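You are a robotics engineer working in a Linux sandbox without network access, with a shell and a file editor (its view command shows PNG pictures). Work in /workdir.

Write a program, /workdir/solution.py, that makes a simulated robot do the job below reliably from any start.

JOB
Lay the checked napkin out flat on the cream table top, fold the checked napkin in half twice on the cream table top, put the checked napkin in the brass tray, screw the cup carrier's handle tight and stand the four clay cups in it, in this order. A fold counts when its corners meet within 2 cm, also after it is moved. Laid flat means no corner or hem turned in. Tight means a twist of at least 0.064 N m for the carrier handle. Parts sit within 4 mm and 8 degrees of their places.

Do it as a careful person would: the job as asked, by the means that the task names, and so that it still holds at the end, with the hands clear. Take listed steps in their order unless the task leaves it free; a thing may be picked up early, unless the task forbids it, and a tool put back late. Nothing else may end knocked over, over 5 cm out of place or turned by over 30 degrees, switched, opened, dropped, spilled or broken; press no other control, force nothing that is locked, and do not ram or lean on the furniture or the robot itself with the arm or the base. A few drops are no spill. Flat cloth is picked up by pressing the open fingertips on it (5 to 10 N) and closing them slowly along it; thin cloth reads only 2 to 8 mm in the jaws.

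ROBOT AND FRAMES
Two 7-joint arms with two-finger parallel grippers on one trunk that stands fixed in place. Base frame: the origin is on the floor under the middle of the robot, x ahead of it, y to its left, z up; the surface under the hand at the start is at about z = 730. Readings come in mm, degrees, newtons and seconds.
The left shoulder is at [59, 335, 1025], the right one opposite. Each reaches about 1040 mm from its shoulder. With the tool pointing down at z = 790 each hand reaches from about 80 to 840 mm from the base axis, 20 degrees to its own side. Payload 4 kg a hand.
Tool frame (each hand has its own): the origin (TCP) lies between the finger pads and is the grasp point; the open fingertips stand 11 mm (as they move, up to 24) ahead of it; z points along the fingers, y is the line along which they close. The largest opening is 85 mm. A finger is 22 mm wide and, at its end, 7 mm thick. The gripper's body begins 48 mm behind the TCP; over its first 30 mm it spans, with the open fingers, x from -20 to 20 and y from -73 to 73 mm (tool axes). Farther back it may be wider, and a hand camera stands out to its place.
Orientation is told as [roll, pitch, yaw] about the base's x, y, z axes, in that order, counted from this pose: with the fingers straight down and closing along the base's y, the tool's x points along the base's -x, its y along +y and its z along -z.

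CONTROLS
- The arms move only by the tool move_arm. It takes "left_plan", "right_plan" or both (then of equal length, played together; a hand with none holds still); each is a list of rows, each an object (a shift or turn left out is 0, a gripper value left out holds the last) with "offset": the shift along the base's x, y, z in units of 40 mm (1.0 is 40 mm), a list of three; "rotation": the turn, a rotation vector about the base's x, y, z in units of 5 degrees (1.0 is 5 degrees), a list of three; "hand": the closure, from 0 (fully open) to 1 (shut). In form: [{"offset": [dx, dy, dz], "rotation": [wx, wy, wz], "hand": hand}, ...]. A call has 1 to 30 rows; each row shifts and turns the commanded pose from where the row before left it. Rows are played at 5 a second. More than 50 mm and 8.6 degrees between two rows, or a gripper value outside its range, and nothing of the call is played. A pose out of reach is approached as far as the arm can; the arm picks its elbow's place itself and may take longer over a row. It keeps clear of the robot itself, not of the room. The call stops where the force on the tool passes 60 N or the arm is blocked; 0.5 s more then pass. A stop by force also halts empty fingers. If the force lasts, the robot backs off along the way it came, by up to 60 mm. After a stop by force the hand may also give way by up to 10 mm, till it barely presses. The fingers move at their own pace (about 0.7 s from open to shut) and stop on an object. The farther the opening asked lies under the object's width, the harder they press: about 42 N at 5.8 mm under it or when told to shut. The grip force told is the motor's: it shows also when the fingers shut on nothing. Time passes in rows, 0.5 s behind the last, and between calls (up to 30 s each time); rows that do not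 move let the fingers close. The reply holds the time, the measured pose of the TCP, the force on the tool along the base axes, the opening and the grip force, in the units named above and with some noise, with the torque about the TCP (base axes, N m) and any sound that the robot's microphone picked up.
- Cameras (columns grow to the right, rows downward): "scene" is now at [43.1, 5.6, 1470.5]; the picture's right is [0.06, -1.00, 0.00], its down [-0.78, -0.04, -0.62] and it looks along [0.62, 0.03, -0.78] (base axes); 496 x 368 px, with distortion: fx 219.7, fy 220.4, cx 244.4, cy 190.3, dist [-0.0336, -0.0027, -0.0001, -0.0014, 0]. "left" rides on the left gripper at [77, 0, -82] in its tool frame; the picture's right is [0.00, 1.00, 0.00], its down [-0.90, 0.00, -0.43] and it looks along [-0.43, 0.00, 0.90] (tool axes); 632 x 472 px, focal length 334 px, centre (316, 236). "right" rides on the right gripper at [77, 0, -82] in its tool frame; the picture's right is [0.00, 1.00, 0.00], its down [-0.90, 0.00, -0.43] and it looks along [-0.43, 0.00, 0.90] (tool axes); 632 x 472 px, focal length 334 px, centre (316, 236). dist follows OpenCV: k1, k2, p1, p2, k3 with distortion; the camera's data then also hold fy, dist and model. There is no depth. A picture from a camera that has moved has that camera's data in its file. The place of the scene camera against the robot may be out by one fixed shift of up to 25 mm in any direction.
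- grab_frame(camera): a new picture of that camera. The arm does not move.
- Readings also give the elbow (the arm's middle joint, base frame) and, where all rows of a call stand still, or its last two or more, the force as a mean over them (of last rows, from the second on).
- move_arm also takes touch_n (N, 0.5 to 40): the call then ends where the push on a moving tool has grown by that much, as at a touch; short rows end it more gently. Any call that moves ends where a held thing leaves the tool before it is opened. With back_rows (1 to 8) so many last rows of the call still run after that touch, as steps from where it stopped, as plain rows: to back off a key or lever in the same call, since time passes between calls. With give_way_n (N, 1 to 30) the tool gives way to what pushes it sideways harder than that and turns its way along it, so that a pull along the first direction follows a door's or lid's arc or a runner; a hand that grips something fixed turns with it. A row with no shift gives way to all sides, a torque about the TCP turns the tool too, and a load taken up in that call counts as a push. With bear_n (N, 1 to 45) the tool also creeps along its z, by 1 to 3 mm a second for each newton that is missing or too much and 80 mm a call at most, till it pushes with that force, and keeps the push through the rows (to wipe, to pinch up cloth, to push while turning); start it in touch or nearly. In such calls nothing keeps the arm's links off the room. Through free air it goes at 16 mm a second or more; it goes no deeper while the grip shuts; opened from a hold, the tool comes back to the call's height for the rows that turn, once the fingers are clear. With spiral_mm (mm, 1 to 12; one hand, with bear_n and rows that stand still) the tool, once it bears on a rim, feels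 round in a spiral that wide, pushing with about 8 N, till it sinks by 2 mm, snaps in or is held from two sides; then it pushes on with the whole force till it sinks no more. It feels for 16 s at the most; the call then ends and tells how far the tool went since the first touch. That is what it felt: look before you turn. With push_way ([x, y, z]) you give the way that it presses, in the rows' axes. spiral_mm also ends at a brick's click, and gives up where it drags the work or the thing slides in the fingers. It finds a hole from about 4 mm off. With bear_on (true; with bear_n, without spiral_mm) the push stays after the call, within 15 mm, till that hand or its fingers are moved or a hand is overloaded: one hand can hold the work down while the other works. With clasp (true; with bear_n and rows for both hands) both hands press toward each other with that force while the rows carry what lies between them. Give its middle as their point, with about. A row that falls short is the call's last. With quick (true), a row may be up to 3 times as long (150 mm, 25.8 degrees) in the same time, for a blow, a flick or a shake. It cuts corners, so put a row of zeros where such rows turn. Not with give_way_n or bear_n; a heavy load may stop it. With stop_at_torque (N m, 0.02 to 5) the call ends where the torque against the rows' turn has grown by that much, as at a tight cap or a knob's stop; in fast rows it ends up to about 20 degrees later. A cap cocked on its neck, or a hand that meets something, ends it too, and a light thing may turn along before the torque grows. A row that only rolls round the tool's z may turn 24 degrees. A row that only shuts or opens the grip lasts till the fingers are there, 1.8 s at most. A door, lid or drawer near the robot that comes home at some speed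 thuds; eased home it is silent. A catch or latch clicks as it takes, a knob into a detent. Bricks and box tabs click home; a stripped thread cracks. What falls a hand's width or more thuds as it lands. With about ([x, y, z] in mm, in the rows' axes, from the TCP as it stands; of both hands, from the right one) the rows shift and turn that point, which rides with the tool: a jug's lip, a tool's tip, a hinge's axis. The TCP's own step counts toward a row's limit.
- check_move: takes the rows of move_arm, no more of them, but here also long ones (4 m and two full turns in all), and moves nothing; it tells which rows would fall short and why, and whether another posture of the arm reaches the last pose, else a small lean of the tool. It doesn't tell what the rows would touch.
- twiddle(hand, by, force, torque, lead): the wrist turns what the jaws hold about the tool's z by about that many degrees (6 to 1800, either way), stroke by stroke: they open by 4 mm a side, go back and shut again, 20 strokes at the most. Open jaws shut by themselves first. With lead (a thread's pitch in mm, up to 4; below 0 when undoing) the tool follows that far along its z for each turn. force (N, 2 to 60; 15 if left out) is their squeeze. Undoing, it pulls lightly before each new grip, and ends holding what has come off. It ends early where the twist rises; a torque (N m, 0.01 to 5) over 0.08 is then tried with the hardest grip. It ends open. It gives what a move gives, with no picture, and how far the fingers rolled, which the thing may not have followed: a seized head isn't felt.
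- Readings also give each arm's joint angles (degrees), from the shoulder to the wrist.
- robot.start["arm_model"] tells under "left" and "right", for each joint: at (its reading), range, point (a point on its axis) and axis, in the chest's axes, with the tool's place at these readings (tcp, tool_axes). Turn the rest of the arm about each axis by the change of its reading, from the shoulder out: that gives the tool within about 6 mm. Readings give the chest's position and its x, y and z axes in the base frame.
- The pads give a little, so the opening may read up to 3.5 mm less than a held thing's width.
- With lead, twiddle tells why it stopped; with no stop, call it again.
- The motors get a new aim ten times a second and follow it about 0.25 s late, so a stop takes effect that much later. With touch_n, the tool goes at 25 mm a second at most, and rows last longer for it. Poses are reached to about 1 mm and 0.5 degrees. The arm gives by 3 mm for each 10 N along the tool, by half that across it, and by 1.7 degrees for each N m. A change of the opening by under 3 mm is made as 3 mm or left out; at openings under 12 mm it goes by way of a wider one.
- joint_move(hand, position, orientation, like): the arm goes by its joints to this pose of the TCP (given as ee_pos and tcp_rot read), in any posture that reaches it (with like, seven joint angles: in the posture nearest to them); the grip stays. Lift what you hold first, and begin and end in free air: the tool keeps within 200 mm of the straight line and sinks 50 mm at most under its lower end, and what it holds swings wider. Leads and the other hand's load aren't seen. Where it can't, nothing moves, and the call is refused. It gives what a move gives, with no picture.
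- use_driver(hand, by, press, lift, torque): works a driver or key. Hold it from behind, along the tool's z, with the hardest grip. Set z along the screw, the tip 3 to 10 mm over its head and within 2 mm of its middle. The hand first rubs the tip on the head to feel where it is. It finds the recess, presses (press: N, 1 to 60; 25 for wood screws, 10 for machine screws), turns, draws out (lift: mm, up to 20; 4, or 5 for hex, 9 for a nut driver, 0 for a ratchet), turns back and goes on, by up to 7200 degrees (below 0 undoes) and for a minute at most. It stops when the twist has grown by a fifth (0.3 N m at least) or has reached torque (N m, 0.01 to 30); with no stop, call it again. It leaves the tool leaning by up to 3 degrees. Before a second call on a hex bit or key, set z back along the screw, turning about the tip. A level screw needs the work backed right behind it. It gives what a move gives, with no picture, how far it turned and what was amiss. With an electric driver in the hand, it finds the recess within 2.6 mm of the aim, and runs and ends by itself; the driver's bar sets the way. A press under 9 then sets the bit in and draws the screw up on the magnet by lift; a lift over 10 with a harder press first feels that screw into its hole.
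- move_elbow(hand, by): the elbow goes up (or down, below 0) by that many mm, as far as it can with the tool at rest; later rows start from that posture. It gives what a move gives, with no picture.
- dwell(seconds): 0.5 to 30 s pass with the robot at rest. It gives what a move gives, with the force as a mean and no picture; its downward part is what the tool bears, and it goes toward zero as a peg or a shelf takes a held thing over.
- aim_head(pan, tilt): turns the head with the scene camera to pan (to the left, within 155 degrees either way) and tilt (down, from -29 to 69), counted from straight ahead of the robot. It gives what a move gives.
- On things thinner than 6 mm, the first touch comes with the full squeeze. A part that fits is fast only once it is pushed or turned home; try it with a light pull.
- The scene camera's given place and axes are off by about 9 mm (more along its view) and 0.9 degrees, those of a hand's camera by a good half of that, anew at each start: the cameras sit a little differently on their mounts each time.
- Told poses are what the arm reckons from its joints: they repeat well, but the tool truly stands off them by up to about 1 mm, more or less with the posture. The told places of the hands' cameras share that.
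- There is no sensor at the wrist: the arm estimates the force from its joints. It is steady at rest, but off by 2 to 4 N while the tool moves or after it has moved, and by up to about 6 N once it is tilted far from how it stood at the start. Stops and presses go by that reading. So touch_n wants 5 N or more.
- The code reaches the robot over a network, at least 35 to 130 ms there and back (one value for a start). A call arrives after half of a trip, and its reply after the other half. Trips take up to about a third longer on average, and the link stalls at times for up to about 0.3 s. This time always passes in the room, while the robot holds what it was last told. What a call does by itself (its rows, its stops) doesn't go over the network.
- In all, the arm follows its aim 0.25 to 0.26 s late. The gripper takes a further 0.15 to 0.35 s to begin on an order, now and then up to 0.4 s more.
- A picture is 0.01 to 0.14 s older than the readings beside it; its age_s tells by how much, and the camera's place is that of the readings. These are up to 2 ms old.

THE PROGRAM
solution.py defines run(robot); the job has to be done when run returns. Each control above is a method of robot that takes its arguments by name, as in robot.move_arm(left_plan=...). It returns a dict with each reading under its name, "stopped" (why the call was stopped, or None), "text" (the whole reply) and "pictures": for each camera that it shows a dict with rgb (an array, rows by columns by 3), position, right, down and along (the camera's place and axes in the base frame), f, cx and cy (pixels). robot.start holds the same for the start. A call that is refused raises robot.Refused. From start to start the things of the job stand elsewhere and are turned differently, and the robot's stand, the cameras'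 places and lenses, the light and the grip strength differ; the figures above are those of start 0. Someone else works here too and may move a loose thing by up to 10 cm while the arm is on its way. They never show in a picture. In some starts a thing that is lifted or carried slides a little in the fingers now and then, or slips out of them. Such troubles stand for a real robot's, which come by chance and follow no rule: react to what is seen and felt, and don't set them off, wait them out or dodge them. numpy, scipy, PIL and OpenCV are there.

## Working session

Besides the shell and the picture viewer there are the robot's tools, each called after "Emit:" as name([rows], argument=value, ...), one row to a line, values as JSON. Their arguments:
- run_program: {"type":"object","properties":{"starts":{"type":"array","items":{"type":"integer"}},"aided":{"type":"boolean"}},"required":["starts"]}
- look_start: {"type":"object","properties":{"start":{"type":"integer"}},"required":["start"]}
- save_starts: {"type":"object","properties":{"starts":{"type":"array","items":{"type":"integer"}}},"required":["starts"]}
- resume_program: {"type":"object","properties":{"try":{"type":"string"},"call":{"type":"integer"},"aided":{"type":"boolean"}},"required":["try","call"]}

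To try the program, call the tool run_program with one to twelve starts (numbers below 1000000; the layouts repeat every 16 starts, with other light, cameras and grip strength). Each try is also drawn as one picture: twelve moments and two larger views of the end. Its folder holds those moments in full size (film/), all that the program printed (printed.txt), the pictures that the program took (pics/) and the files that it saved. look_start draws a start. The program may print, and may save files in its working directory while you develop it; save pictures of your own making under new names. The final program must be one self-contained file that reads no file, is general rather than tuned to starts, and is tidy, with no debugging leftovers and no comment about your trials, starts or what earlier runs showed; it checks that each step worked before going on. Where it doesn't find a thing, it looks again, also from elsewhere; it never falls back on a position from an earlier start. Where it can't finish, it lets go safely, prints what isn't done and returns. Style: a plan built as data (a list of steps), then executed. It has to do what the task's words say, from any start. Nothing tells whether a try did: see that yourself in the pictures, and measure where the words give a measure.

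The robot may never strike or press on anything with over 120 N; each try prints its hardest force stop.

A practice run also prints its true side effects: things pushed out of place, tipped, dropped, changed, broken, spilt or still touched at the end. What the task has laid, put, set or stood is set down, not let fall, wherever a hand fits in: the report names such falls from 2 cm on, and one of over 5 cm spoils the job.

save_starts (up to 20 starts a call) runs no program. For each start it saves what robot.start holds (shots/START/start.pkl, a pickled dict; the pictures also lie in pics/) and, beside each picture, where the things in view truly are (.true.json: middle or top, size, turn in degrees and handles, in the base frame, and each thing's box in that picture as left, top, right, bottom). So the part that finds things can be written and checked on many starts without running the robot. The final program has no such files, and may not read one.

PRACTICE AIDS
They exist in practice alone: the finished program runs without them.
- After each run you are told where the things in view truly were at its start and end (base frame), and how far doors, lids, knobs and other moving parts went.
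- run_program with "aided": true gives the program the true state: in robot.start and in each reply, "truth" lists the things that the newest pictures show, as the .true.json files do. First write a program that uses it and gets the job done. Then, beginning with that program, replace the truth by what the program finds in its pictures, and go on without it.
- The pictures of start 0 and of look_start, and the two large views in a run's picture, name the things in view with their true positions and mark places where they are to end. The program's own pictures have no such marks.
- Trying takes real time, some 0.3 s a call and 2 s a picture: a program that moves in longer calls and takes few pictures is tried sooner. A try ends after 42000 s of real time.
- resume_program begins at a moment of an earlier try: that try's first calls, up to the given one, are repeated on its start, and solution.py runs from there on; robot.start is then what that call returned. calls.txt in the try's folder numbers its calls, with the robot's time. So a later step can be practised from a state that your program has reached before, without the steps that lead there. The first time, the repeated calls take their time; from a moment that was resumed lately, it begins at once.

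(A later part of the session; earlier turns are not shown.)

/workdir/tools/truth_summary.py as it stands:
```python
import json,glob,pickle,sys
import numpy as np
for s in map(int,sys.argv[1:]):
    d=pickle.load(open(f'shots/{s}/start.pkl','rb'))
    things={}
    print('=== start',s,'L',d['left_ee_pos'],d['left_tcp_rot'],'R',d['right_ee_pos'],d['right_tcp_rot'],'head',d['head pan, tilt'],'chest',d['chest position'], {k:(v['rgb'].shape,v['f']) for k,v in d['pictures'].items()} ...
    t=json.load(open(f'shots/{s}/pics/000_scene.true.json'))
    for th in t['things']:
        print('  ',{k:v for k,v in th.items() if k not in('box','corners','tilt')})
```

View /workdir/viz/naps.png

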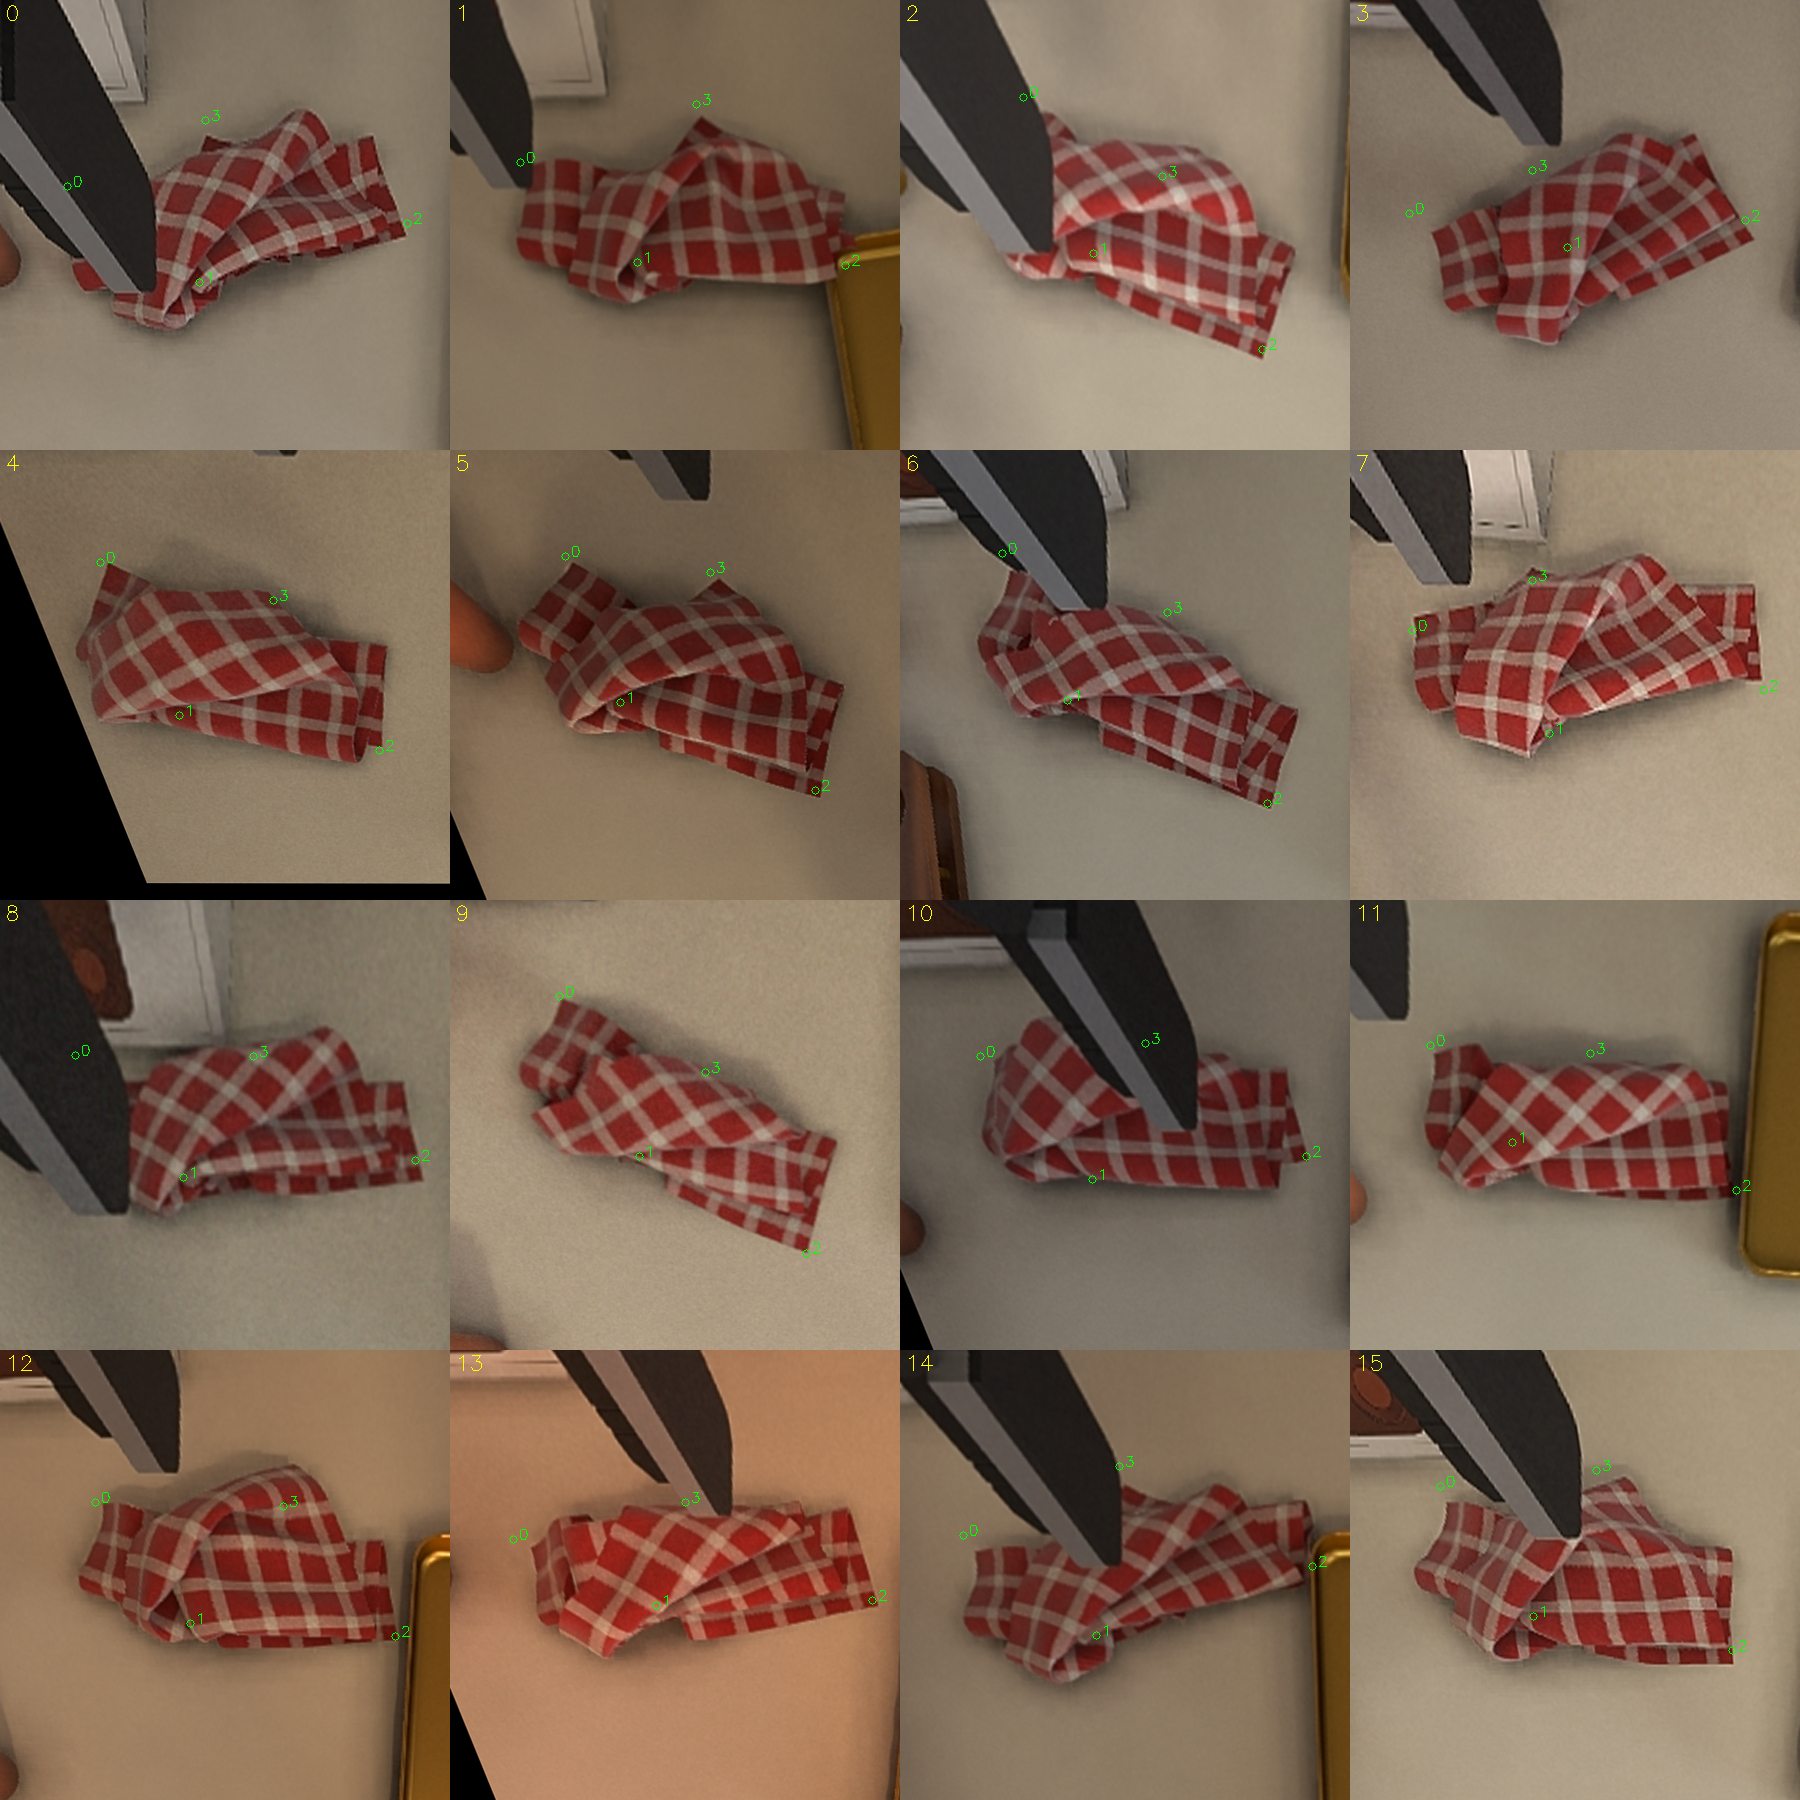

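```bash
cd /workdir; mkdir -p src; cat > solution.py <<'EOF'
import numpy as np, os, sys, time
from scipy.spatial.transform import Rotation as Rot

def run(robot):
    print(os.getcwd(), os.listdir('.'), sys.version)
    print([a for a in dir(robot) if not a.startswith('_')])
    t0=time.time()
    r=robot.move_arm(right_plan=[{"offset":[0.5,0,0]}]*3)
    print(time.time()-t0)
    print(r['text']); print(r.keys()); print(r['pictures'].keys())
    print(r.get('truth'))
    t0=time.time()
    r=robot.grab_frame(camera='right')
    print(time.time()-t0)
    print(r['text']); print(r.keys()); print(r['pictures'].keys())
    t0=time.time()
    r=robot.dwell(seconds=1)
    print(time.time()-t0)
    print(r['text']); print(r.keys())
    r=robot.check_move(right_plan=[{"offset":[0,0,0],"rotation":[0,0,18]}])
    print(r)
    r=robot.check_move(right_plan=[{"offset":[0,0,0],"rotation":[0,0,-18]}])
    print(r)
    r=robot.check_move(right_plan=[{"offset":[0,0,0],"rotation":[0,0,36]}])
    print(r)
    r=robot.check_move(right_plan=[{"offset":[0,0,0],"rotation":[0,0,-36]}])
    print(r)
    r=robot.move_arm(right_plan=[{"hand":0.5}],left_plan=[{"hand":0.8}])
    print(r['text'])
    r=robot.move_arm(right_plan=[{"hand":1}],left_plan=[{"hand":0.9}])
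    print(r['text'])
EOF
```

```text
(no output)
```

Emit:
run_program(starts=[3], aided=true)

```text
start 3: the program ran to its end; ended at 6 s after 9 calls; force stops 0; side effects: none; picture: runs/002_start3/film.png
truly, at the start (base frame, mm): checked napkin middle [605.0, -3.0, 746.0], its own corners [[613.0, 113.0, 732.0], [589.0, 2.0, 730.0], [608.0, -122.0, 731.0], [643.0, 27.0, 730.0]], 17% lying open; cream table top top [670.0, 10.0, 730.0], turned -90.0 degrees; tea tray top [634.0, -299.0, 734.0], turned -104.0 degrees; cup carrier middle [458.0, 289.0, 753.0], turned -83.0 degrees; clay tea cup middle [569.0, 437.0, 762.0], turned 108.0 degrees; clay tea cup middle [604.0, 310.0, 762.0], turned 124.0 degrees; clay tea cup middle [685.0, 416.0, 762.0], turned -91.0 degrees; clay tea cup middle [702.0, 338.0, 762.0], turned -90.0 degrees; carrier handle middle [686.0, 210.0, 793.0], turned -114.0 degrees; brass tray middle [634.0, -299.0, 741.0], turned -104.0 degrees; carrier leaflet middle [862.0, 238.0, 863.0], turned -93.0 degrees
truly, at the end (base frame, mm): checked napkin middle [605.0, -3.0, 746.0], its own corners [[613.0, 113.0, 732.0], [589.0, 2.0, 730.0], [608.0, -122.0, 731.0], [643.0, 27.0, 730.0]], 17% lying open; cream table top top [670.0, 10.0, 730.0], turned -90.0 degrees; tea tray top [634.0, -299.0, 734.0], turned -104.0 degrees; cup carrier middle [458.0, 289.0, 753.0], turned -83.0 degrees; clay tea cup middle [569.0, 437.0, 762.0], turned 108.0 degrees; clay tea cup middle [604.0, 310.0, 762.0], turned 124.0 degrees; clay tea cup middle [685.0, 416.0, 762.0], turned -91.0 degrees; clay tea cup middle [702.0, 338.0, 762.0], turned -90.0 degrees; carrier handle middle [686.0, 210.0, 793.0], turned -114.0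 degrees; brass tray middle [634.0, -299.0, 741.0], turned -104.0 degrees; carrier leaflet middle [862.0, 238.0, 863.0], turned -93.0 degrees
57.0, 57.0, 64.0], 'yaw': -91.0, 'tilt': 0, 'foot_top_z': [730.0, 794.0]}, {'name': 'clay tea cup', 'centre': [702.0, 338.0, 762.0], 'size': [57.0, 57.0, 64.0], 'yaw': -90.0, 'tilt': 0, 'foot_top_z': [730.0, 794.0]}, {'name': 'carrier handle', 'centre': [686.0, 210.0, 793.0], 'size': [27.0, 27.0, 127.0], 'yaw': -114.0, 'tilt': 0, 'foot_top_z': [730.0, 857.0]}, {'name': 'brass tray', 'centre': [634.0, -299.0, 741.0], 'size': [245.0, 245.0, 22.0], 'yaw': -104.0, 'tilt': 0, 'foot_top_z': [730.0, 752.0]}, {'name': 'carrier leaflet', 'centre': [862.0, 238.0, 863.0], 'size': [420.0, 193.0, 265.0], 'yaw': -93.0, 'tilt': 0, 'foot_top_z': [730.0, 995.0]}], 'pictures': {}}
time_s: 4.9
left_ee_pos: [473.6, 268.0, 1015.7]
left_tcp_rot: [0.2, 0.0, -0.4]
left_wrist_force: [-0.1, -0.1, 0.1]
left_mean force: [-0.09, -0.03, 0.03]
left_wrist_torque: [-0.01, -0.05, 0.04]
left_width: 16.8
left_grasp_force: 0.1
left_joint angles: [-22.7, 22.5, -44.5, 91.2, 16.5, 73.1, 155.9]
left_elbow: [202.2, 396.9, 1414.9]
right_ee_pos: [590.3, -117.3, 977.5]
right_tcp_rot: [0.0, 0.0, 0.0]
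right_wrist_force: [-1.3, -0.3, -0.3]
right_mean force: [-1.23, -0.24, -0.34]
right_wrist_torque: [0.14, -0.26, -0.03]
right_width: 42.3
right_grasp_force: 0.1
right_joint angles: [6.7, 42.6, -32.5, 62.4, 21.6, 80.5, 144.4]
right_elbow: [341.0, -303.0, 1337.0]
left joints allow a turn about the tool's z of: [60.0, -360.0]
right joints allow a turn about the tool's z of: [360.0, -40.0]
chest position: [0.1, -0.0, 1024.8]
chest axes: [[1.0, 0.0, 0.0], [0.0, 1.0, 0.0], [0.0, 0.0, 1.0]]
head pan, tilt: [4.6, 55.0]
time_s: 6.5
left_ee_pos: [473.6, 268.0, 1015.7]
left_tcp_rot: [0.2, 0.0, -0.4]
left_wrist_force: [-0.1, 0.0, 0.1]
left_mean force: [-0.1, -0.03, 0.03]
left_wrist_torque: [-0.01, -0.05, 0.04]
left_width: 9.5
left_grasp_force: 0.0
left_joint angles: [-22.7, 22.5, -44.5, 91.2, 16.5, 73.1, 155.9]
left_elbow: [202.2, 396.9, 1414.9]
right_ee_pos: [590.3, -117.3, 977.5]
right_tcp_rot: [0.0, 0.0, 0.0]
right_wrist_force: [-1.3, -0.3, -0.3]
right_mean force: [-1.26, -0.29, -0.3]
right_wrist_torque: [0.14, -0.26, -0.04]
right_width: 0.0
right_grasp_force: 23.4
right_joint angles: [6.7, 42.6, -32.5, 62.4, 21.6, 80.5, 144.4]
right_elbow: [341.0, -303.0, 1337.0]
left joints allow a turn about the tool's z of: [60.0, -360.0]
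right joints allow a turn about the tool's z of: [360.0, -40.0]
chest position: [0.1, -0.0, 1024.8]
chest axes: [[1.0, 0.0, 0.0], [0.0, 1.0, 0.0], [0.0, 0.0, 1.0]]
head pan, tilt: [4.6, 55.0]
```

```bash
cd /workdir; ls -R runs | head -50; cut -c1-400 runs/002_start3/printed.txt | head -90; cat runs/002_start3/calls.txt | cut -c1-200
```

```text
runs:
002_start3

runs/002_start3:
calls.txt
film
film.png
pics
printed.txt
solution.py

runs/002_start3/film:
00_0s.png
01_0s.png
02_0s.png
03_6s.png
04_6s.png
05_6s.png
06_6s.png
07_6s.png
08_6s.png
09_6s.png
10_6s.png
11_6s.png

runs/002_start3/pics:
000_left.json
000_left.png
000_right.json
000_right.png
000_scene.json
000_scene.png
002_right.json
002_right.png
/workdir/runs/002_start3 ['.link', 'solution.py', 'printed.txt', 'pics'] 3.13.15 (main, Aug  5 2026, 12:25:43) [GCC 15.3.0]
['Refused', 'start']
2.9928245544433594
time_s: 1.2
left_ee_pos: [473.5, 268.0, 1015.7]
left_tcp_rot: [0.2, -0.1, -0.4]
left_wrist_force: [0.0, 0.0, 0.0]
left_wrist_torque: [-0.02, -0.04, 0.04]
left_width: 85.1
left_grasp_force: 0.0
left_joint angles: [-22.7, 22.5, -44.5, 91.2, 16.5, 73.0, 155.9]
left_elbow: [202.2, 396.9, 1414.9]
right_ee_pos: [590.2, -117.0, 977.5]
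right_tcp_rot: [0.1, 0.1, 0.0]
right_wrist_force: [-0.9, -0.7, -0.1]
right_wrist_torque: [0.15, -0.24, -0.02]
right_width: 85.1
right_grasp_force: 0.1
right_joint angles: [6.8, 42.7, -32.5, 62.2, 21.6, 80.7, 144.5]
right_elbow: [341.9, -303.0, 1336.0]
right joints allow a turn about the tool's z of: [360.0, -40.0]
chest position: [0.1, -0.0, 1024.8]
chest axes: [[1.0, 0.0, 0.0], [0.0, 1.0, 0.0], [0.0, 0.0, 1.0]]
head pan, tilt: [4.6, 55.0]
dict_keys(['stopped', 'text', 'time_s', 'left_ee_pos', 'left_tcp_rot', 'left_wrist_force', 'left_wrist_torque', 'left_width', 'left_grasp_force', 'left_joint angles', 'left_elbow', 'right_ee_pos', 'right_tcp_rot', 'right_wrist_force', 'right_wrist_torque', 'right_width', 'right_grasp_force', 'right_joint angles', 'right_elbow', "right joints allow a turn about the tool's z of", 'chest position', '
dict_keys([])
[{'name': 'checked napkin', 'centre': [605.0, -3.0, 746.0], 'corners': [[681.0, -78.0, 738.0], [613.0, 113.0, 732.0], [535.0, 53.0, 748.0], [608.0, -122.0, 731.0]], 'top_z': 776.0, 'own_corners': [[613.0, 113.0, 732.0], [589.0, 2.0, 730.0], [608.0, -122.0, 731.0], [643.0, 27.0, 730.0]], 'lies_open': 0.17}, {'name': 'cream table top', 'top': [670.0, 10.0, 730.0], 'size': [940.0, 620.0], 'yaw': -90.
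1.0739750862121582
taken
dict_keys(['stopped', 'text', 'taken', 'truth', 'pictures'])
dict_keys(['right'])
3.8192756175994873
time_s: 2.8
left_ee_pos: [473.6, 268.0, 1015.7]
left_tcp_rot: [0.2, 0.0, -0.4]
left_wrist_force: [0.0, 0.1, 0.0]
left_mean force: [-0.1, -0.03, 0.03]
left_wrist_torque: [-0.04, -0.03, 0.03]
left_width: 85.1
left_grasp_force: 0.1
left_joint angles: [-22.7, 22.5, -44.5, 91.2, 16.5, 73.1, 155.9]
left_elbow: [202.2, 396.9, 1414.9]
right_ee_pos: [590.3, -117.3, 977.5]
right_tcp_rot: [0.0, 0.0, 0.0]
right_wrist_force: [-1.2, -0.2, -0.3]
right_mean force: [-1.2, -0.25, -0.34]
right_wrist_torque: [0.12, -0.26, -0.02]
right_width: 85.1
right_grasp_force: 0.1
right_joint angles: [6.7, 42.6, -32.5, 62.4, 21.6, 80.5, 144.4]
right_elbow: [341.0, -303.0, 1337.0]
chest position: [0.1, -0.0, 1024.8]
chest axes: [[1.0, 0.0, 0.0], [0.0, 1.0, 0.0], [0.0, 0.0, 1.0]]
head pan, tilt: [4.6, 55.0]
dict_keys(['stopped', 'text', 'time_s', 'left_ee_pos', 'left_tcp_rot', 'left_wrist_force', 'left_mean force', 'left_wrist_torque', 'left_width', 'left_grasp_force', 'left_joint angles', 'left_elbow', 'right_ee_pos', 'right_tcp_rot', 'right_wrist_force', 'right_mean force', 'right_wrist_torque', 'right_width', 'right_grasp_force', 'right_joint angles', 'right_elbow', 'chest position', 'chest axes',
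{'stopped': None, 'text': 'right hand would fall short: row 1 (row 1: joint 6, 7 at its end (1 is at the shoulder); short by 1.0 mm and 32.0 degrees; another posture of the arm reaches the last pose)', 'right hand would fall short': 'row 1 (row 1: joint 6, 7 at its end (1 is at the shoulder); short by 1.0 mm and 32.0 degrees; another posture of the arm reaches the last pose)', 'truth': [{'name': '
{'stopped': None, 'text': 'every row is in reach', 'every row is in reach': '', 'truth': [{'name': 'checked napkin', 'centre': [605.0, -3.0, 746.0], 'corners': [[681.0, -78.0, 738.0], [613.0, 113.0, 732.0], [535.0, 53.0, 748.0], [608.0, -122.0, 731.0]], 'top_z': 776.0, 'own_corners': [[613.0, 113.0, 732.0], [589.0, 2.0, 730.0], [608.0, -122.0, 731.0], [643.0, 27.0, 730.0]], 'lies_open': 0.17}, {'n
{'stopped': None, 'text': 'right hand would fall short: row 1 (row 1: joint 6, 7 at its end (1 is at the shoulder); short by 2.0 mm and 121.0 degrees; another posture of the arm reaches the last pose)', 'right hand would fall short': 'row 1 (row 1: joint 6, 7 at its end (1 is at the shoulder); short by 2.0 mm and 121.0 degrees; another posture of the arm reaches the last pose)', 'truth': [{'name':
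{'stopped': None, 'text': 'every row is in reach', 'every row is in reach': '', 'truth': [{'name': 'checked napkin', 'centre': [605.0, -3.0, 746.0], 'corners': [[681.0, -78.0, 738.0], [613.0, 113.0, 732.0], [535.0, 53.0, 748.0], [608.0, -122.0, 731.0]], 'top_z': 776.0, 'own_corners': [[613.0, 113.0, 732.0], [589.0, 2.0, 730.0], [608.0, -122.0, 731.0], [643.0, 27.0, 730.0]], 'lies_open': 0.17}, {'n
time_s: 4.9
left_ee_pos: [473.6, 268.0, 1015.7]
left_tcp_rot: [0.2, 0.0, -0.4]
left_wrist_force: [-0.1, -0.1, 0.1]
left_mean force: [-0.09, -0.03, 0.03]
left_wrist_torque: [-0.01, -0.05, 0.04]
left_width: 16.8
left_grasp_force: 0.1
left_joint angles: [-22.7, 22.5, -44.5, 91.2, 16.5, 73.1, 155.9]
left_elbow: [202.2, 396.9, 1414.9]
right_ee_pos: [590.3, -117.3, 977.5]
right_tcp_rot: [0.0, 0.0, 0.0]
right_wrist_force: [-1.3, -0.3, -0.3]
right_mean force: [-1.23, -0.24, -0.34]
right_wrist_torque: [0.14, -0.26, -0.03]
right_width: 42.3
right_grasp_force: 0.1
right_joint angles: [6.7, 42.6, -32.5, 62.4, 21.6, 80.5, 144.4]
right_elbow: [341.0, -303.0, 1337.0]
left joints allow a turn about the tool's z of: [60.0, -360.0]
right joints allow a turn about the tool's z of: [360.0, -40.0]
chest position: [0.1, -0.0, 1024.8]
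chest axes: [[1.0, 0.0, 0.0], [0.0, 1.0, 0.0], [0.0, 0.0, 1.0]]
head pan, tilt: [4.6, 55.0]
time_s: 6.5
left_ee_pos: [473.6, 268.0, 1015.7]
left_tcp_rot: [0.2, 0.0, -0.4]
left_wrist_force: [-0.1, 0.0, 0.1]
left_mean force: [-0.1, -0.03, 0.03]
left_wrist_torque: [-0.01, -0.05, 0.04]
left_width: 9.5
1 1.2 s move_arm
2 1.2 s grab_frame
3 2.8 s dwell
4 2.9 s check_move
5 3.0 s check_move
6 3.0 s check_move
7 3.1 s check_move
8 4.9 s move_arm
9 6.5 s move_arm
```

```bash
cd /workdir
cat > src/dev.py <<'EOF'
"""Development helpers for experiments."""
import json, time, pickle
import numpy as np
from scipy.spatial.transform import Rotation as Rot, Slerp
DOWN=np.diag([-1.,1.,-1.])
def rot(yaw=0,pitch=0,roll=0):
    return Rot.from_euler('xyz',[roll,pitch,yaw],degrees=True).as_matrix()@DOWN
def trot(R,axis,deg):
    return R@Rot.from_euler(axis,deg,degrees=True).as_matrix()
class Dev:
    def __init__(s,robot):
        s.r=robot; s.st=robot.start; s.n=0; s.truth=robot.start.get('truth'); s.t0=time.time()
        if 'left_ee_pos' not in s.st: s.call('dwell',seconds=0.5)
    def call(s,name,**k):
        r=getattr(s.r,name)(**k); s.n+=1
        if 'left_ee_pos' in r: s.st=r
        if r.get('truth'): s.truth=r['truth']
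        if r.get('stopped'): print('  stopped:',r['stopped'])
        s.last=r
        return r
    def pos(s,a): return np.array(s.st[a+'_ee_pos'],float)
    def R(s,a):
        r,p,y=s.st[a+'_tcp_rot']; return rot(y,p,r)
    def thing(s,name):
        return [t for t in s.truth if t['name']==name]
    def nap(s):
        t=s.thing('checked napkin'); return t[0] if t else None
    def show(s,tag,arms=('left','right')):
        o=f"[{s.n}] t={s.st['time_s']} rt={time.time()-s.t0:.0f} {tag}:"
        for a in arms: o+=f" {a[0]} {s.st[a+'_ee_pos']} {s.st[a+'_tcp_rot']} w{s.st[a+'_width']} g{s.st[a+'_grasp_force']} F{s.st[a+'_wrist_force']}"
        print(o)
    def shown(s):
        n=s.nap()
        if n: print('     nap',np.array(n['own_corners']).astype(int).tolist(),'top',n['top_z'],'open',n['lies_open'],{k:v for k,v in n.items() if k not in('name','centre','corners','top_z','own_corners','lies_open','box')})
    def pic(s,cam):
        r=s.call('grab_frame',camera=cam)
        p=r['pictures'][cam]
        json.dump({'truth':r.get('truth'),'st':{k:v for k,v in s.st.items() if k not in('pictures','text','truth','arm_model')}},open(f'pics/{s.n:03d}_{cam}.info.json','w'))
        return p
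    def rows(s,segs):
        """segs: list of dict(left=(p,R,g),right=(p,R,g),step=,n=)"""
        arms=[a for a in('left','right') if any(a in g for g in segs)]
        cur={a:[s.pos(a),s.R(a)] for a in arms}
        out={a:[] for a in arms}
        for g in segs:
            n=g.get('n',1); d={}
            for a in arms:
                p,R,h=g.get(a,(None,None,None))
                dp=np.zeros(3) if p is None else np.array(p,float)-cur[a][0]
                dr=np.zeros(3) if R is None else Rot.from_matrix(R@cur[a][1].T).as_rotvec(degrees=True)
                n=max(n,int(np.ceil(np.linalg.norm(dp)/g.get('step',45))),int(np.ceil(np.linalg.norm(dr)/g.get('turn',8))))
                d[a]=(dp,dr,h)
                cur[a][0]=cur[a][0]+dp
                if R is not None: cur[a][1]=R
            for a in arms:
                dp,dr,h=d[a]
                for i in range(n):
                    row={'offset':(dp/n/40).tolist(),'rotation':(dr/n/5).tolist()}
                    if h is not None:
                        row['hand']=float(h) if np.isscalar(h) else float(h[0]+(h[1]-h[0])*(i+1)/n)
                    out[a].append(row)
        return out
    def path(s,*segs,**k):
        out=s.rows(segs); N=len(next(iter(out.values())))
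        for i in range(0,N,30):
            r=s.call('move_arm',**{a+'_plan':v[i:i+30] for a,v in out.items()},**k)
            if r['stopped']: break
        return r
    def go(s,a,p=None,R=None,h=None,step=45,n=1,**k):
        return s.path({a:(p,R,h),'step':step,'n':n},**k)
EOF
cat > solution.py <<'EOF'
import sys; sys.path.insert(0,'/workdir/src')
from dev import *
def run(robot):
    d=Dev(robot)
    n=d.nap(); c=np.array(n['own_corners']); cen=np.array(n['centre'])
    d.path({'right':([cen[0]-60,cen[1]-40,880],rot(0),0),'left':([400,330,1050],rot(0),0)})
    d.pic('right')
    d.go('right',[cen[0]-30,cen[1]-80,820]); d.pic('right')
    p=c[2]; dirn=cen-p; dirn[2]=0; dirn/=np.linalg.norm(dirn)
    yaw=np.degrees(np.arctan2(dirn[1],dirn[0]))-90
    print('yaw',yaw)
    g=p+dirn*3
    d.go('right',[g[0],g[1],770],rot(yaw),0.6); d.show('above',['right']); d.pic('right')
    d.go('right',[g[0],g[1],730],step=10,touch_n=6); d.show('touch',['right']); d.pic('right')
    d.go('right',h=(0.6,1),n=6,bear_n=7); d.show('closed',['right']); d.pic('right'); d.shown()
    d.go('right',d.pos('right')+[0,0,60],step=20); d.show('lift',['right']); d.pic('right'); d.shown()
    d.path({'right':([560,-20,1000],None,None),'step':30},{'right':([520,-20,1200],None,None),'step':30}); d.show('lift',['right']); d.pic('right'); d.shown()
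    d.pic('scene')
    d.call('dwell',seconds=1); d.show('dw'); d.pic('scene'); d.shown()
EOF
```

```text
(no output)
```

Emit:
run_program(starts=[3,5], aided=true)

```text
start 3: the program ran to its end; ended at 17 s after 17 calls; force stops 0; side effects: none; picture: runs/003_start3/film.png
truly, at the start (base frame, mm): checked napkin middle [605.0, -3.0, 746.0], its own corners [[613.0, 113.0, 732.0], [589.0, 2.0, 730.0], [608.0, -122.0, 731.0], [643.0, 27.0, 730.0]], 17% lying open; cream table top top [670.0, 10.0, 730.0], turned -90.0 degrees; tea tray top [634.0, -299.0, 734.0], turned -104.0 degrees; cup carrier middle [458.0, 289.0, 753.0], turned -83.0 degrees; clay tea cup middle [569.0, 437.0, 762.0], turned 108.0 degrees; clay tea cup middle [604.0, 310.0, 762.0], turned 124.0 degrees; clay tea cup middle [685.0, 416.0, 762.0], turned -91.0 degrees; clay tea cup middle [702.0, 338.0, 762.0], turned -90.0 degrees; carrier handle middle [686.0, 210.0, 793.0], turned -114.0 degrees; brass tray middle [634.0, -299.0, 741.0], turned -104.0 degrees; carrier leaflet middle [862.0, 238.0, 863.0], turned -93.0 degrees
truly, at the end (base frame, mm): checked napkin middle [606.0, -9.0, 744.0], its own corners [[613.0, 112.0, 732.0], [589.0, 2.0, 730.0], [610.0, -132.0, 731.0], [655.0, 20.0, 730.0]], 19% lying open; cream table top top [670.0, 10.0, 730.0], turned -90.0 degrees; tea tray top [634.0, -299.0, 734.0], turned -104.0 degrees; cup carrier middle [458.0, 289.0, 753.0], turned -83.0 degrees; clay tea cup middle [569.0, 437.0, 762.0], turned 108.0 degrees; clay tea cup middle [604.0, 310.0, 762.0], turned 124.0 degrees; clay tea cup middle [685.0, 416.0, 762.0], turned -91.0 degrees; clay tea cup middle [702.0, 338.0, 762.0], turned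 -90.0 degrees; carrier handle middle [686.0, 210.0, 793.0], turned -114.0 degrees
yaw 1.4441255309358496
[5] t=3.8 rt=9 above: r [607.8, -119.3, 770.0] [-0.1, 0.0, 1.8] w33.9 g0.1 F[0.3, 1.0, -0.7]
  stopped: stopped in row 3 (right hand): the force on the tool changed by as much as was asked; the commanded pose now lies on the row's line, as far along as the tool got
[7] t=5.5 rt=18 touch: r [608.0, -118.7, 755.1] [0.0, 0.0, 1.8] w33.9 g0.6 F[-0.3, 0.9, 1.4]
[9] t=8.7 rt=46 closed: r [609.1, -115.8, 755.3] [0.5, -0.7, 1.9] w0.0 g25.6 F[-0.1, 2.6, 6.9]
     nap [[613, 112, 732], [589, 2, 730], [611, -131, 731], [654, 19, 730]] top 773.0 open 0.18 {}
[11] t=10.0 rt=54 lift: r [607.3, -118.9, 809.7] [0.0, -0.2, 1.9] w0.0 g25.6 F[0.1, 1.3, -0.2]
     nap [[613, 112, 732], [589, 2, 730], [610, -132, 731], [655, 20, 730]] top 772.0 open 0.19 {}
[13] t=14.7 rt=65 lift: r [523.7, -20.3, 1179.8] [0.1, -0.4, 1.6] w0.0 g26.3 F[0.3, 1.1, -0.1]
     nap [[613, 112, 732], [589, 2, 730], [610, -132, 731], [655, 20, 730]] top 772.0 open 0.19 {}
[16] t=16.4 rt=69 dw: l [400.0, 329.7, 1049.7] [0.1, -0.1, 0.0] w85.1 g0.1 F[1.2, 0.4, 0.0] r [523.6, -20.4, 1179.8] [0.1, -0.4, 1.6] w0.0 g25.9 F[0.3, 1.1, 0.0]
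     nap [[613, 112, 732], [589, 2, 730], [610, -132, 731], [655, 20, 730]] top 772.0 open 0.19 {}

start 5: the program ran to its end; ended at 19 s after 17 calls; force stops 0; side effects: none; picture: runs/003_start5/film.png
truly, at the start (base frame, mm): checked napkin middle [591.0, 26.0, 743.0], its own corners [[674.0, 103.0, 731.0], [572.0, 64.0, 730.0], [510.0, -72.0, 731.0], [663.0, 1.0, 731.0]], 19% lying open; cream table top top [670.0, 10.0, 730.0], turned -90.0 degrees; tea tray top [553.0, -305.0, 734.0], turned -97.0 degrees; cup carrier middle [472.0, 278.0, 753.0], turned -4.0 degrees; clay tea cup middle [576.0, 436.0, 762.0], turned -90.0 degrees; clay tea cup middle [611.0, 355.0, 762.0], turned -97.0 degrees; clay tea cup middle [716.0, 370.0, 762.0], turned 75.0 degrees; clay tea cup middle [613.0, 161.0, 762.0], turned 115.0 degrees; carrier handle middle [733.0, 250.0, 793.0], turned -86.0 degrees; brass tray middle [553.0, -305.0, 741.0], turned -97.0 degrees; carrier leaflet middle [872.0, 225.0, 863.0], turned -90.0 degrees
truly, at the end (base frame, mm): checked napkin middle [588.0, 21.0, 741.0], its own corners [[674.0, 102.0, 731.0], [571.0, 63.0, 730.0], [501.0, -78.0, 731.0], [662.0, -9.0, 731.0]], 20% lying open; cream table top top [670.0, 10.0, 730.0], turned -90.0 degrees; tea tray top [553.0, -305.0, 734.0], turned -97.0 degrees; cup carrier middle [472.0, 278.0, 753.0], turned -4.0 degrees; clay tea cup middle [576.0, 436.0, 762.0], turned -90.0 degrees; clay tea cup middle [611.0, 355.0, 762.0], turned -97.0 degrees; clay tea cup middle [716.0, 370.0, 762.0], turned 75.0 degrees; clay tea cup middle [613.0, 161.0, 762.0], turned 115.0 degrees; carrier handle middle [733.0, 250.0, 793.0], turned -86.0 degrees
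yaw -39.57477363157967
[5] t=5.9 rt=12 above: r [512.3, -69.7, 770.5] [-0.1, -0.1, -39.7] w33.6 g0.1 F[4.0, 0.7, 0.3]
  stopped: stopped in row 3 (right hand): the force on the tool changed by as much as was asked; the commanded pose now lies on the row's line, as far along as the tool got
[7] t=7.6 rt=26 touch: r [512.7, -68.9, 755.6] [-0.1, 0.0, -39.6] w33.6 g0.0 F[0.3, -0.4, 1.7]
[9] t=10.3 rt=53 closed: r [514.3, -67.4, 755.7] [0.6, -0.5, -39.5] w0.0 g25.0 F[1.7, 0.7, 6.9]
     nap [[674, 102, 731], [571, 63, 730], [502, -80, 731], [661, -9, 731]] top 768.0 open 0.2 {}
[11] t=12.3 rt=63 lift: r [511.5, -70.1, 810.3] [0.2, -0.1, -39.5] w0.0 g24.8 F[0.7, 1.6, 0.9]
     nap [[674, 102, 731], [571, 63, 730], [501, -78, 731], [662, -9, 731]] top 768.0 open 0.2 {}
[13] t=16.7 rt=73 lift: r [523.2, -20.9, 1179.6] [0.4, -0.2, -39.5] w0.0 g24.9 F[0.7, -1.0, -0.5]
     nap [[674, 102, 731], [571, 63, 730], [501, -78, 731], [662, -9, 731]] top 768.0 open 0.2 {}
[16] t=18.5 rt=77 dw: l [399.4, 330.2, 1049.5] [0.0, 0.0, 0.0] w85.0 g0.0 F[-0.4, 0.3, 1.1] r [523.2, -20.9, 1179.6] [0.4, -0.2, -39.5] w0.0 g24.9 F[0.6, -0.9, -0.3]
     nap [[674, 102, 731], [571, 63, 730], [501, -78, 731], [662, -9, 731]] top 768.0 open 0.2 {}
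```

```bash
cd /workdir; cat > tools/sheet.py <<'EOF'
import sys,glob
import numpy as np,cv2
# usage: sheet.py out cols width files...
out,cols,w=sys.argv[1],int(sys.argv[2]),int(sys.argv[3])
fs=sys.argv[4:]
h=int(w*472/632)
ims=[]
for f in fs:
    im=cv2.resize(cv2.imread(f),(w,h),interpolation=cv2.INTER_AREA if w<632 else cv2.INTER_CUBIC)
    cv2.putText(im,f.split('/')[1][:14]+' '+f.split('/')[-1][:-4],(4,14),0,0.45,(0,255,255),1)
    ims.append(im)
while len(ims)%cols: ims.append(np.zeros_like(ims[0]))
cv2.imwrite(out,np.vstack([np.hstack(ims[i:i+cols]) for i in range(0,len(ims),cols)]))
EOF
ls runs/003_start3/pics/*.png; ls -la --time-style=full-iso runs/003_start*/printed.txt runs/003_start*/solution.py; python3 tools/sheet.py viz/a.png 3 560 runs/003_start3/pics/0{02,04,06,08,10,12}_right.png
```

```text
runs/003_start3/pics/000_left.png
runs/003_start3/pics/000_right.png
runs/003_start3/pics/000_scene.png
runs/003_start3/pics/002_right.png
runs/003_start3/pics/004_right.png
runs/003_start3/pics/006_right.png
runs/003_start3/pics/009_right.png
runs/003_start3/pics/011_right.png
runs/003_start3/pics/013_right.png
runs/003_start3/pics/016_right.png
runs/003_start3/pics/017_scene.png
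runs/003_start3/pics/019_scene.png
-rw-r--r-- 1 agent agent 1225 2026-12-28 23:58:03.744844499 +0000 runs/003_start3/printed.txt
-rw-r--r-- 1 agent agent 1121 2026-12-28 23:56:52.629949977 +0000 runs/003_start3/solution.py
-rw-r--r-- 1 agent agent 1233 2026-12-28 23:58:11.870690584 +0000 runs/003_start5/printed.txt
-rw-r--r-- 1 agent agent 1121 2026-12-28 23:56:52.789076720 +0000 runs/003_start5/solution.py[ WARN:0@0.036] global loadsave.cpp:275 findDecoder imread_('runs/003_start3/pics/008_right.png'): can't open/read file: check file path/integrity
Traceback (most recent call last):
  File "/workdir/tools/sheet.py", line 9, in <module>
    im=cv2.resize(cv2.imread(f),(w,h),interpolation=cv2.INTER_AREA if w<632 else cv2.INTER_CUBIC)
cv2.error: OpenCV(4.12.0) /io/opencv/modules/imgproc/src/resize.cpp:4208: error: (-215:Assertion failed) !ssize.empty() in function 'resize'
```

View /workdir/viz/a.png

```text
The path /workdir/viz/a.png does not exist. Please provide a valid path.
```

```bash
cd /workdir; python3 tools/sheet.py viz/a.png 3 560 runs/003_start3/pics/0{02,04,06,09,11,13}_right.png
```

```text
(no output)
```

View /workdir/viz/a.png

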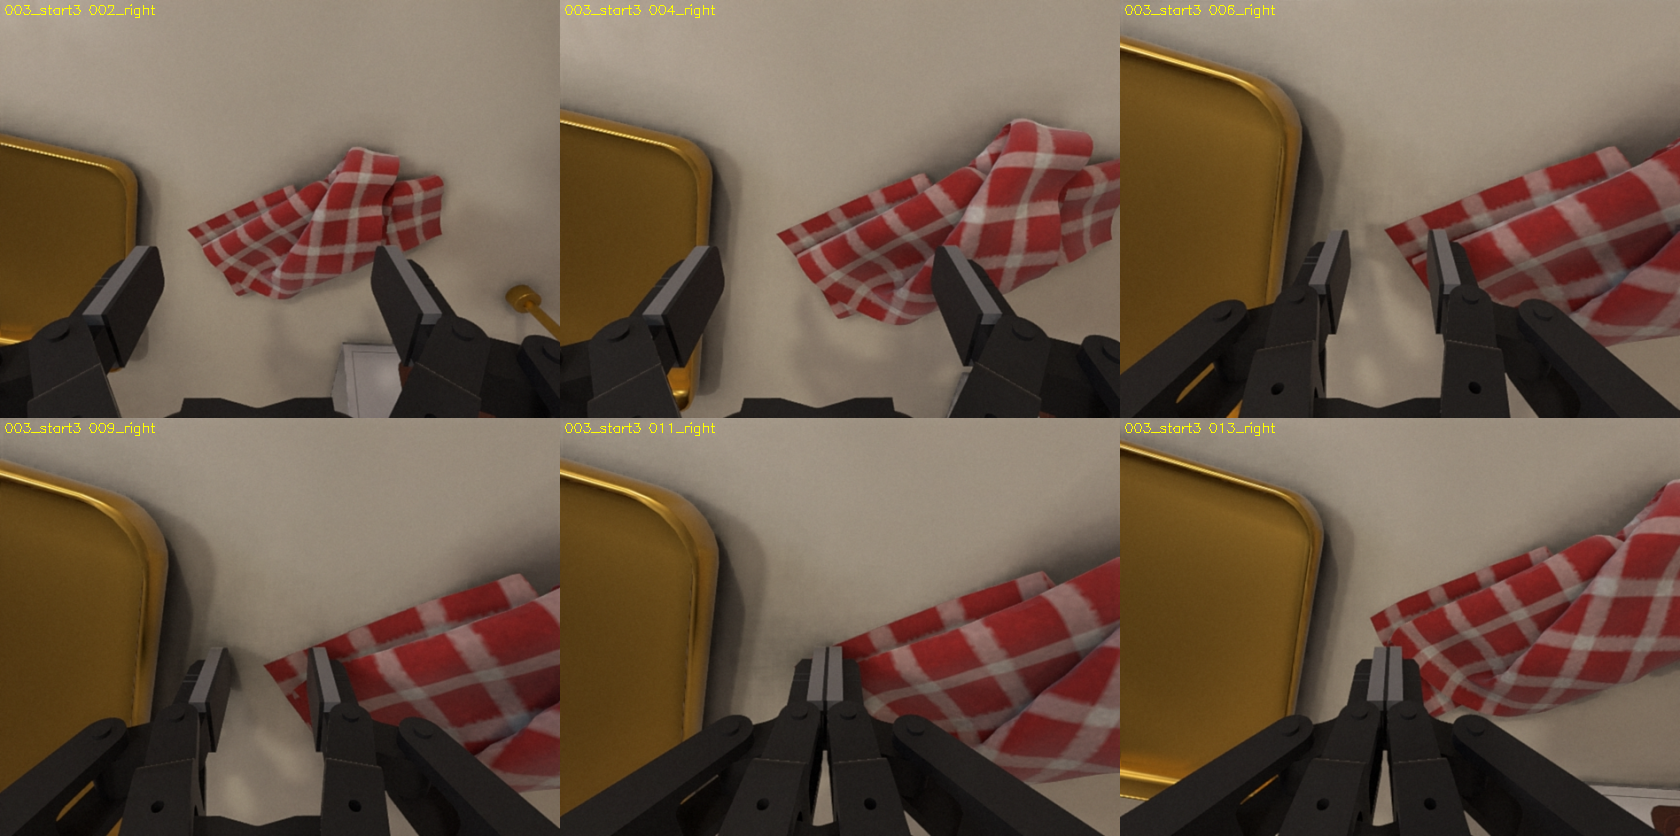

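```bash
cd /workdir; cat >> src/dev.py <<'EOF'
import os
def startno(): return int(os.getcwd().split('start')[-1].split('_')[0])
def hand_for(w): return float(np.interp(w,[0,9.5,16.8,33.8,42.3,85.1],[1,0.9,0.8,0.6,0.5,0]))
def unit(v):
    v=np.array(v,float); return v/np.linalg.norm(v)
def az(deg): return np.array([np.cos(np.radians(deg)),np.sin(np.radians(deg)),0.])
EOF
cat > solution.py <<'EOF'
import sys; sys.path.insert(0,'/workdir/src')
from dev import *
def run(robot):
    d=Dev(robot); v=startno()//16
    n=d.nap(); c=np.array(n['own_corners']); cen=np.array(n['centre'])
    print('variant',v,c.tolist())
    p=c[2]
    # edges at this corner run at azimuth 118 and 28
    e1,e2=az(116),az(28)
    V=[(25*e1+10*e2,116,40,0),(20*e1+20*e2,116,30,0),(12*e1+12*e2,162,30,0),(8*e1+8*e2,72,34,-15),(10*e1+10*e2,162,50,0),(30*e1+10*e2,116,50,0)][v]
    g=p+V[0]; yaw=V[1]-90
    if yaw>40: yaw-=180
    R=trot(rot(yaw),'x',V[3])
    h=hand_for(V[2])
    g[2]=730; tip=-23*R[:,2]
    d.path({'right':(g+tip+[0,0,22],R,h),'left':([400,330,1050],rot(0),0)})
    d.go('right',g+tip+[0,0,-10],step=10,touch_n=6); d.show('touch',['right']); d.pic('right')
    d.go('right',h=(h,1),n=6,bear_n=7); d.show('closed',['right']); d.pic('right'); d.shown()
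    d.go('right',d.pos('right')+[0,0,60],step=20); d.show('lift',['right']); d.pic('right'); d.shown()
    if d.st['right_width']<0.5: return
    d.path({'right':([560,-20,1000],None,None),'step':30},{'right':([500,-20,1180],None,None),'step':30}); d.show('lift',['right']); d.pic('right'); d.shown()
    d.pic('scene')
EOF
```

```text
(no output)
```

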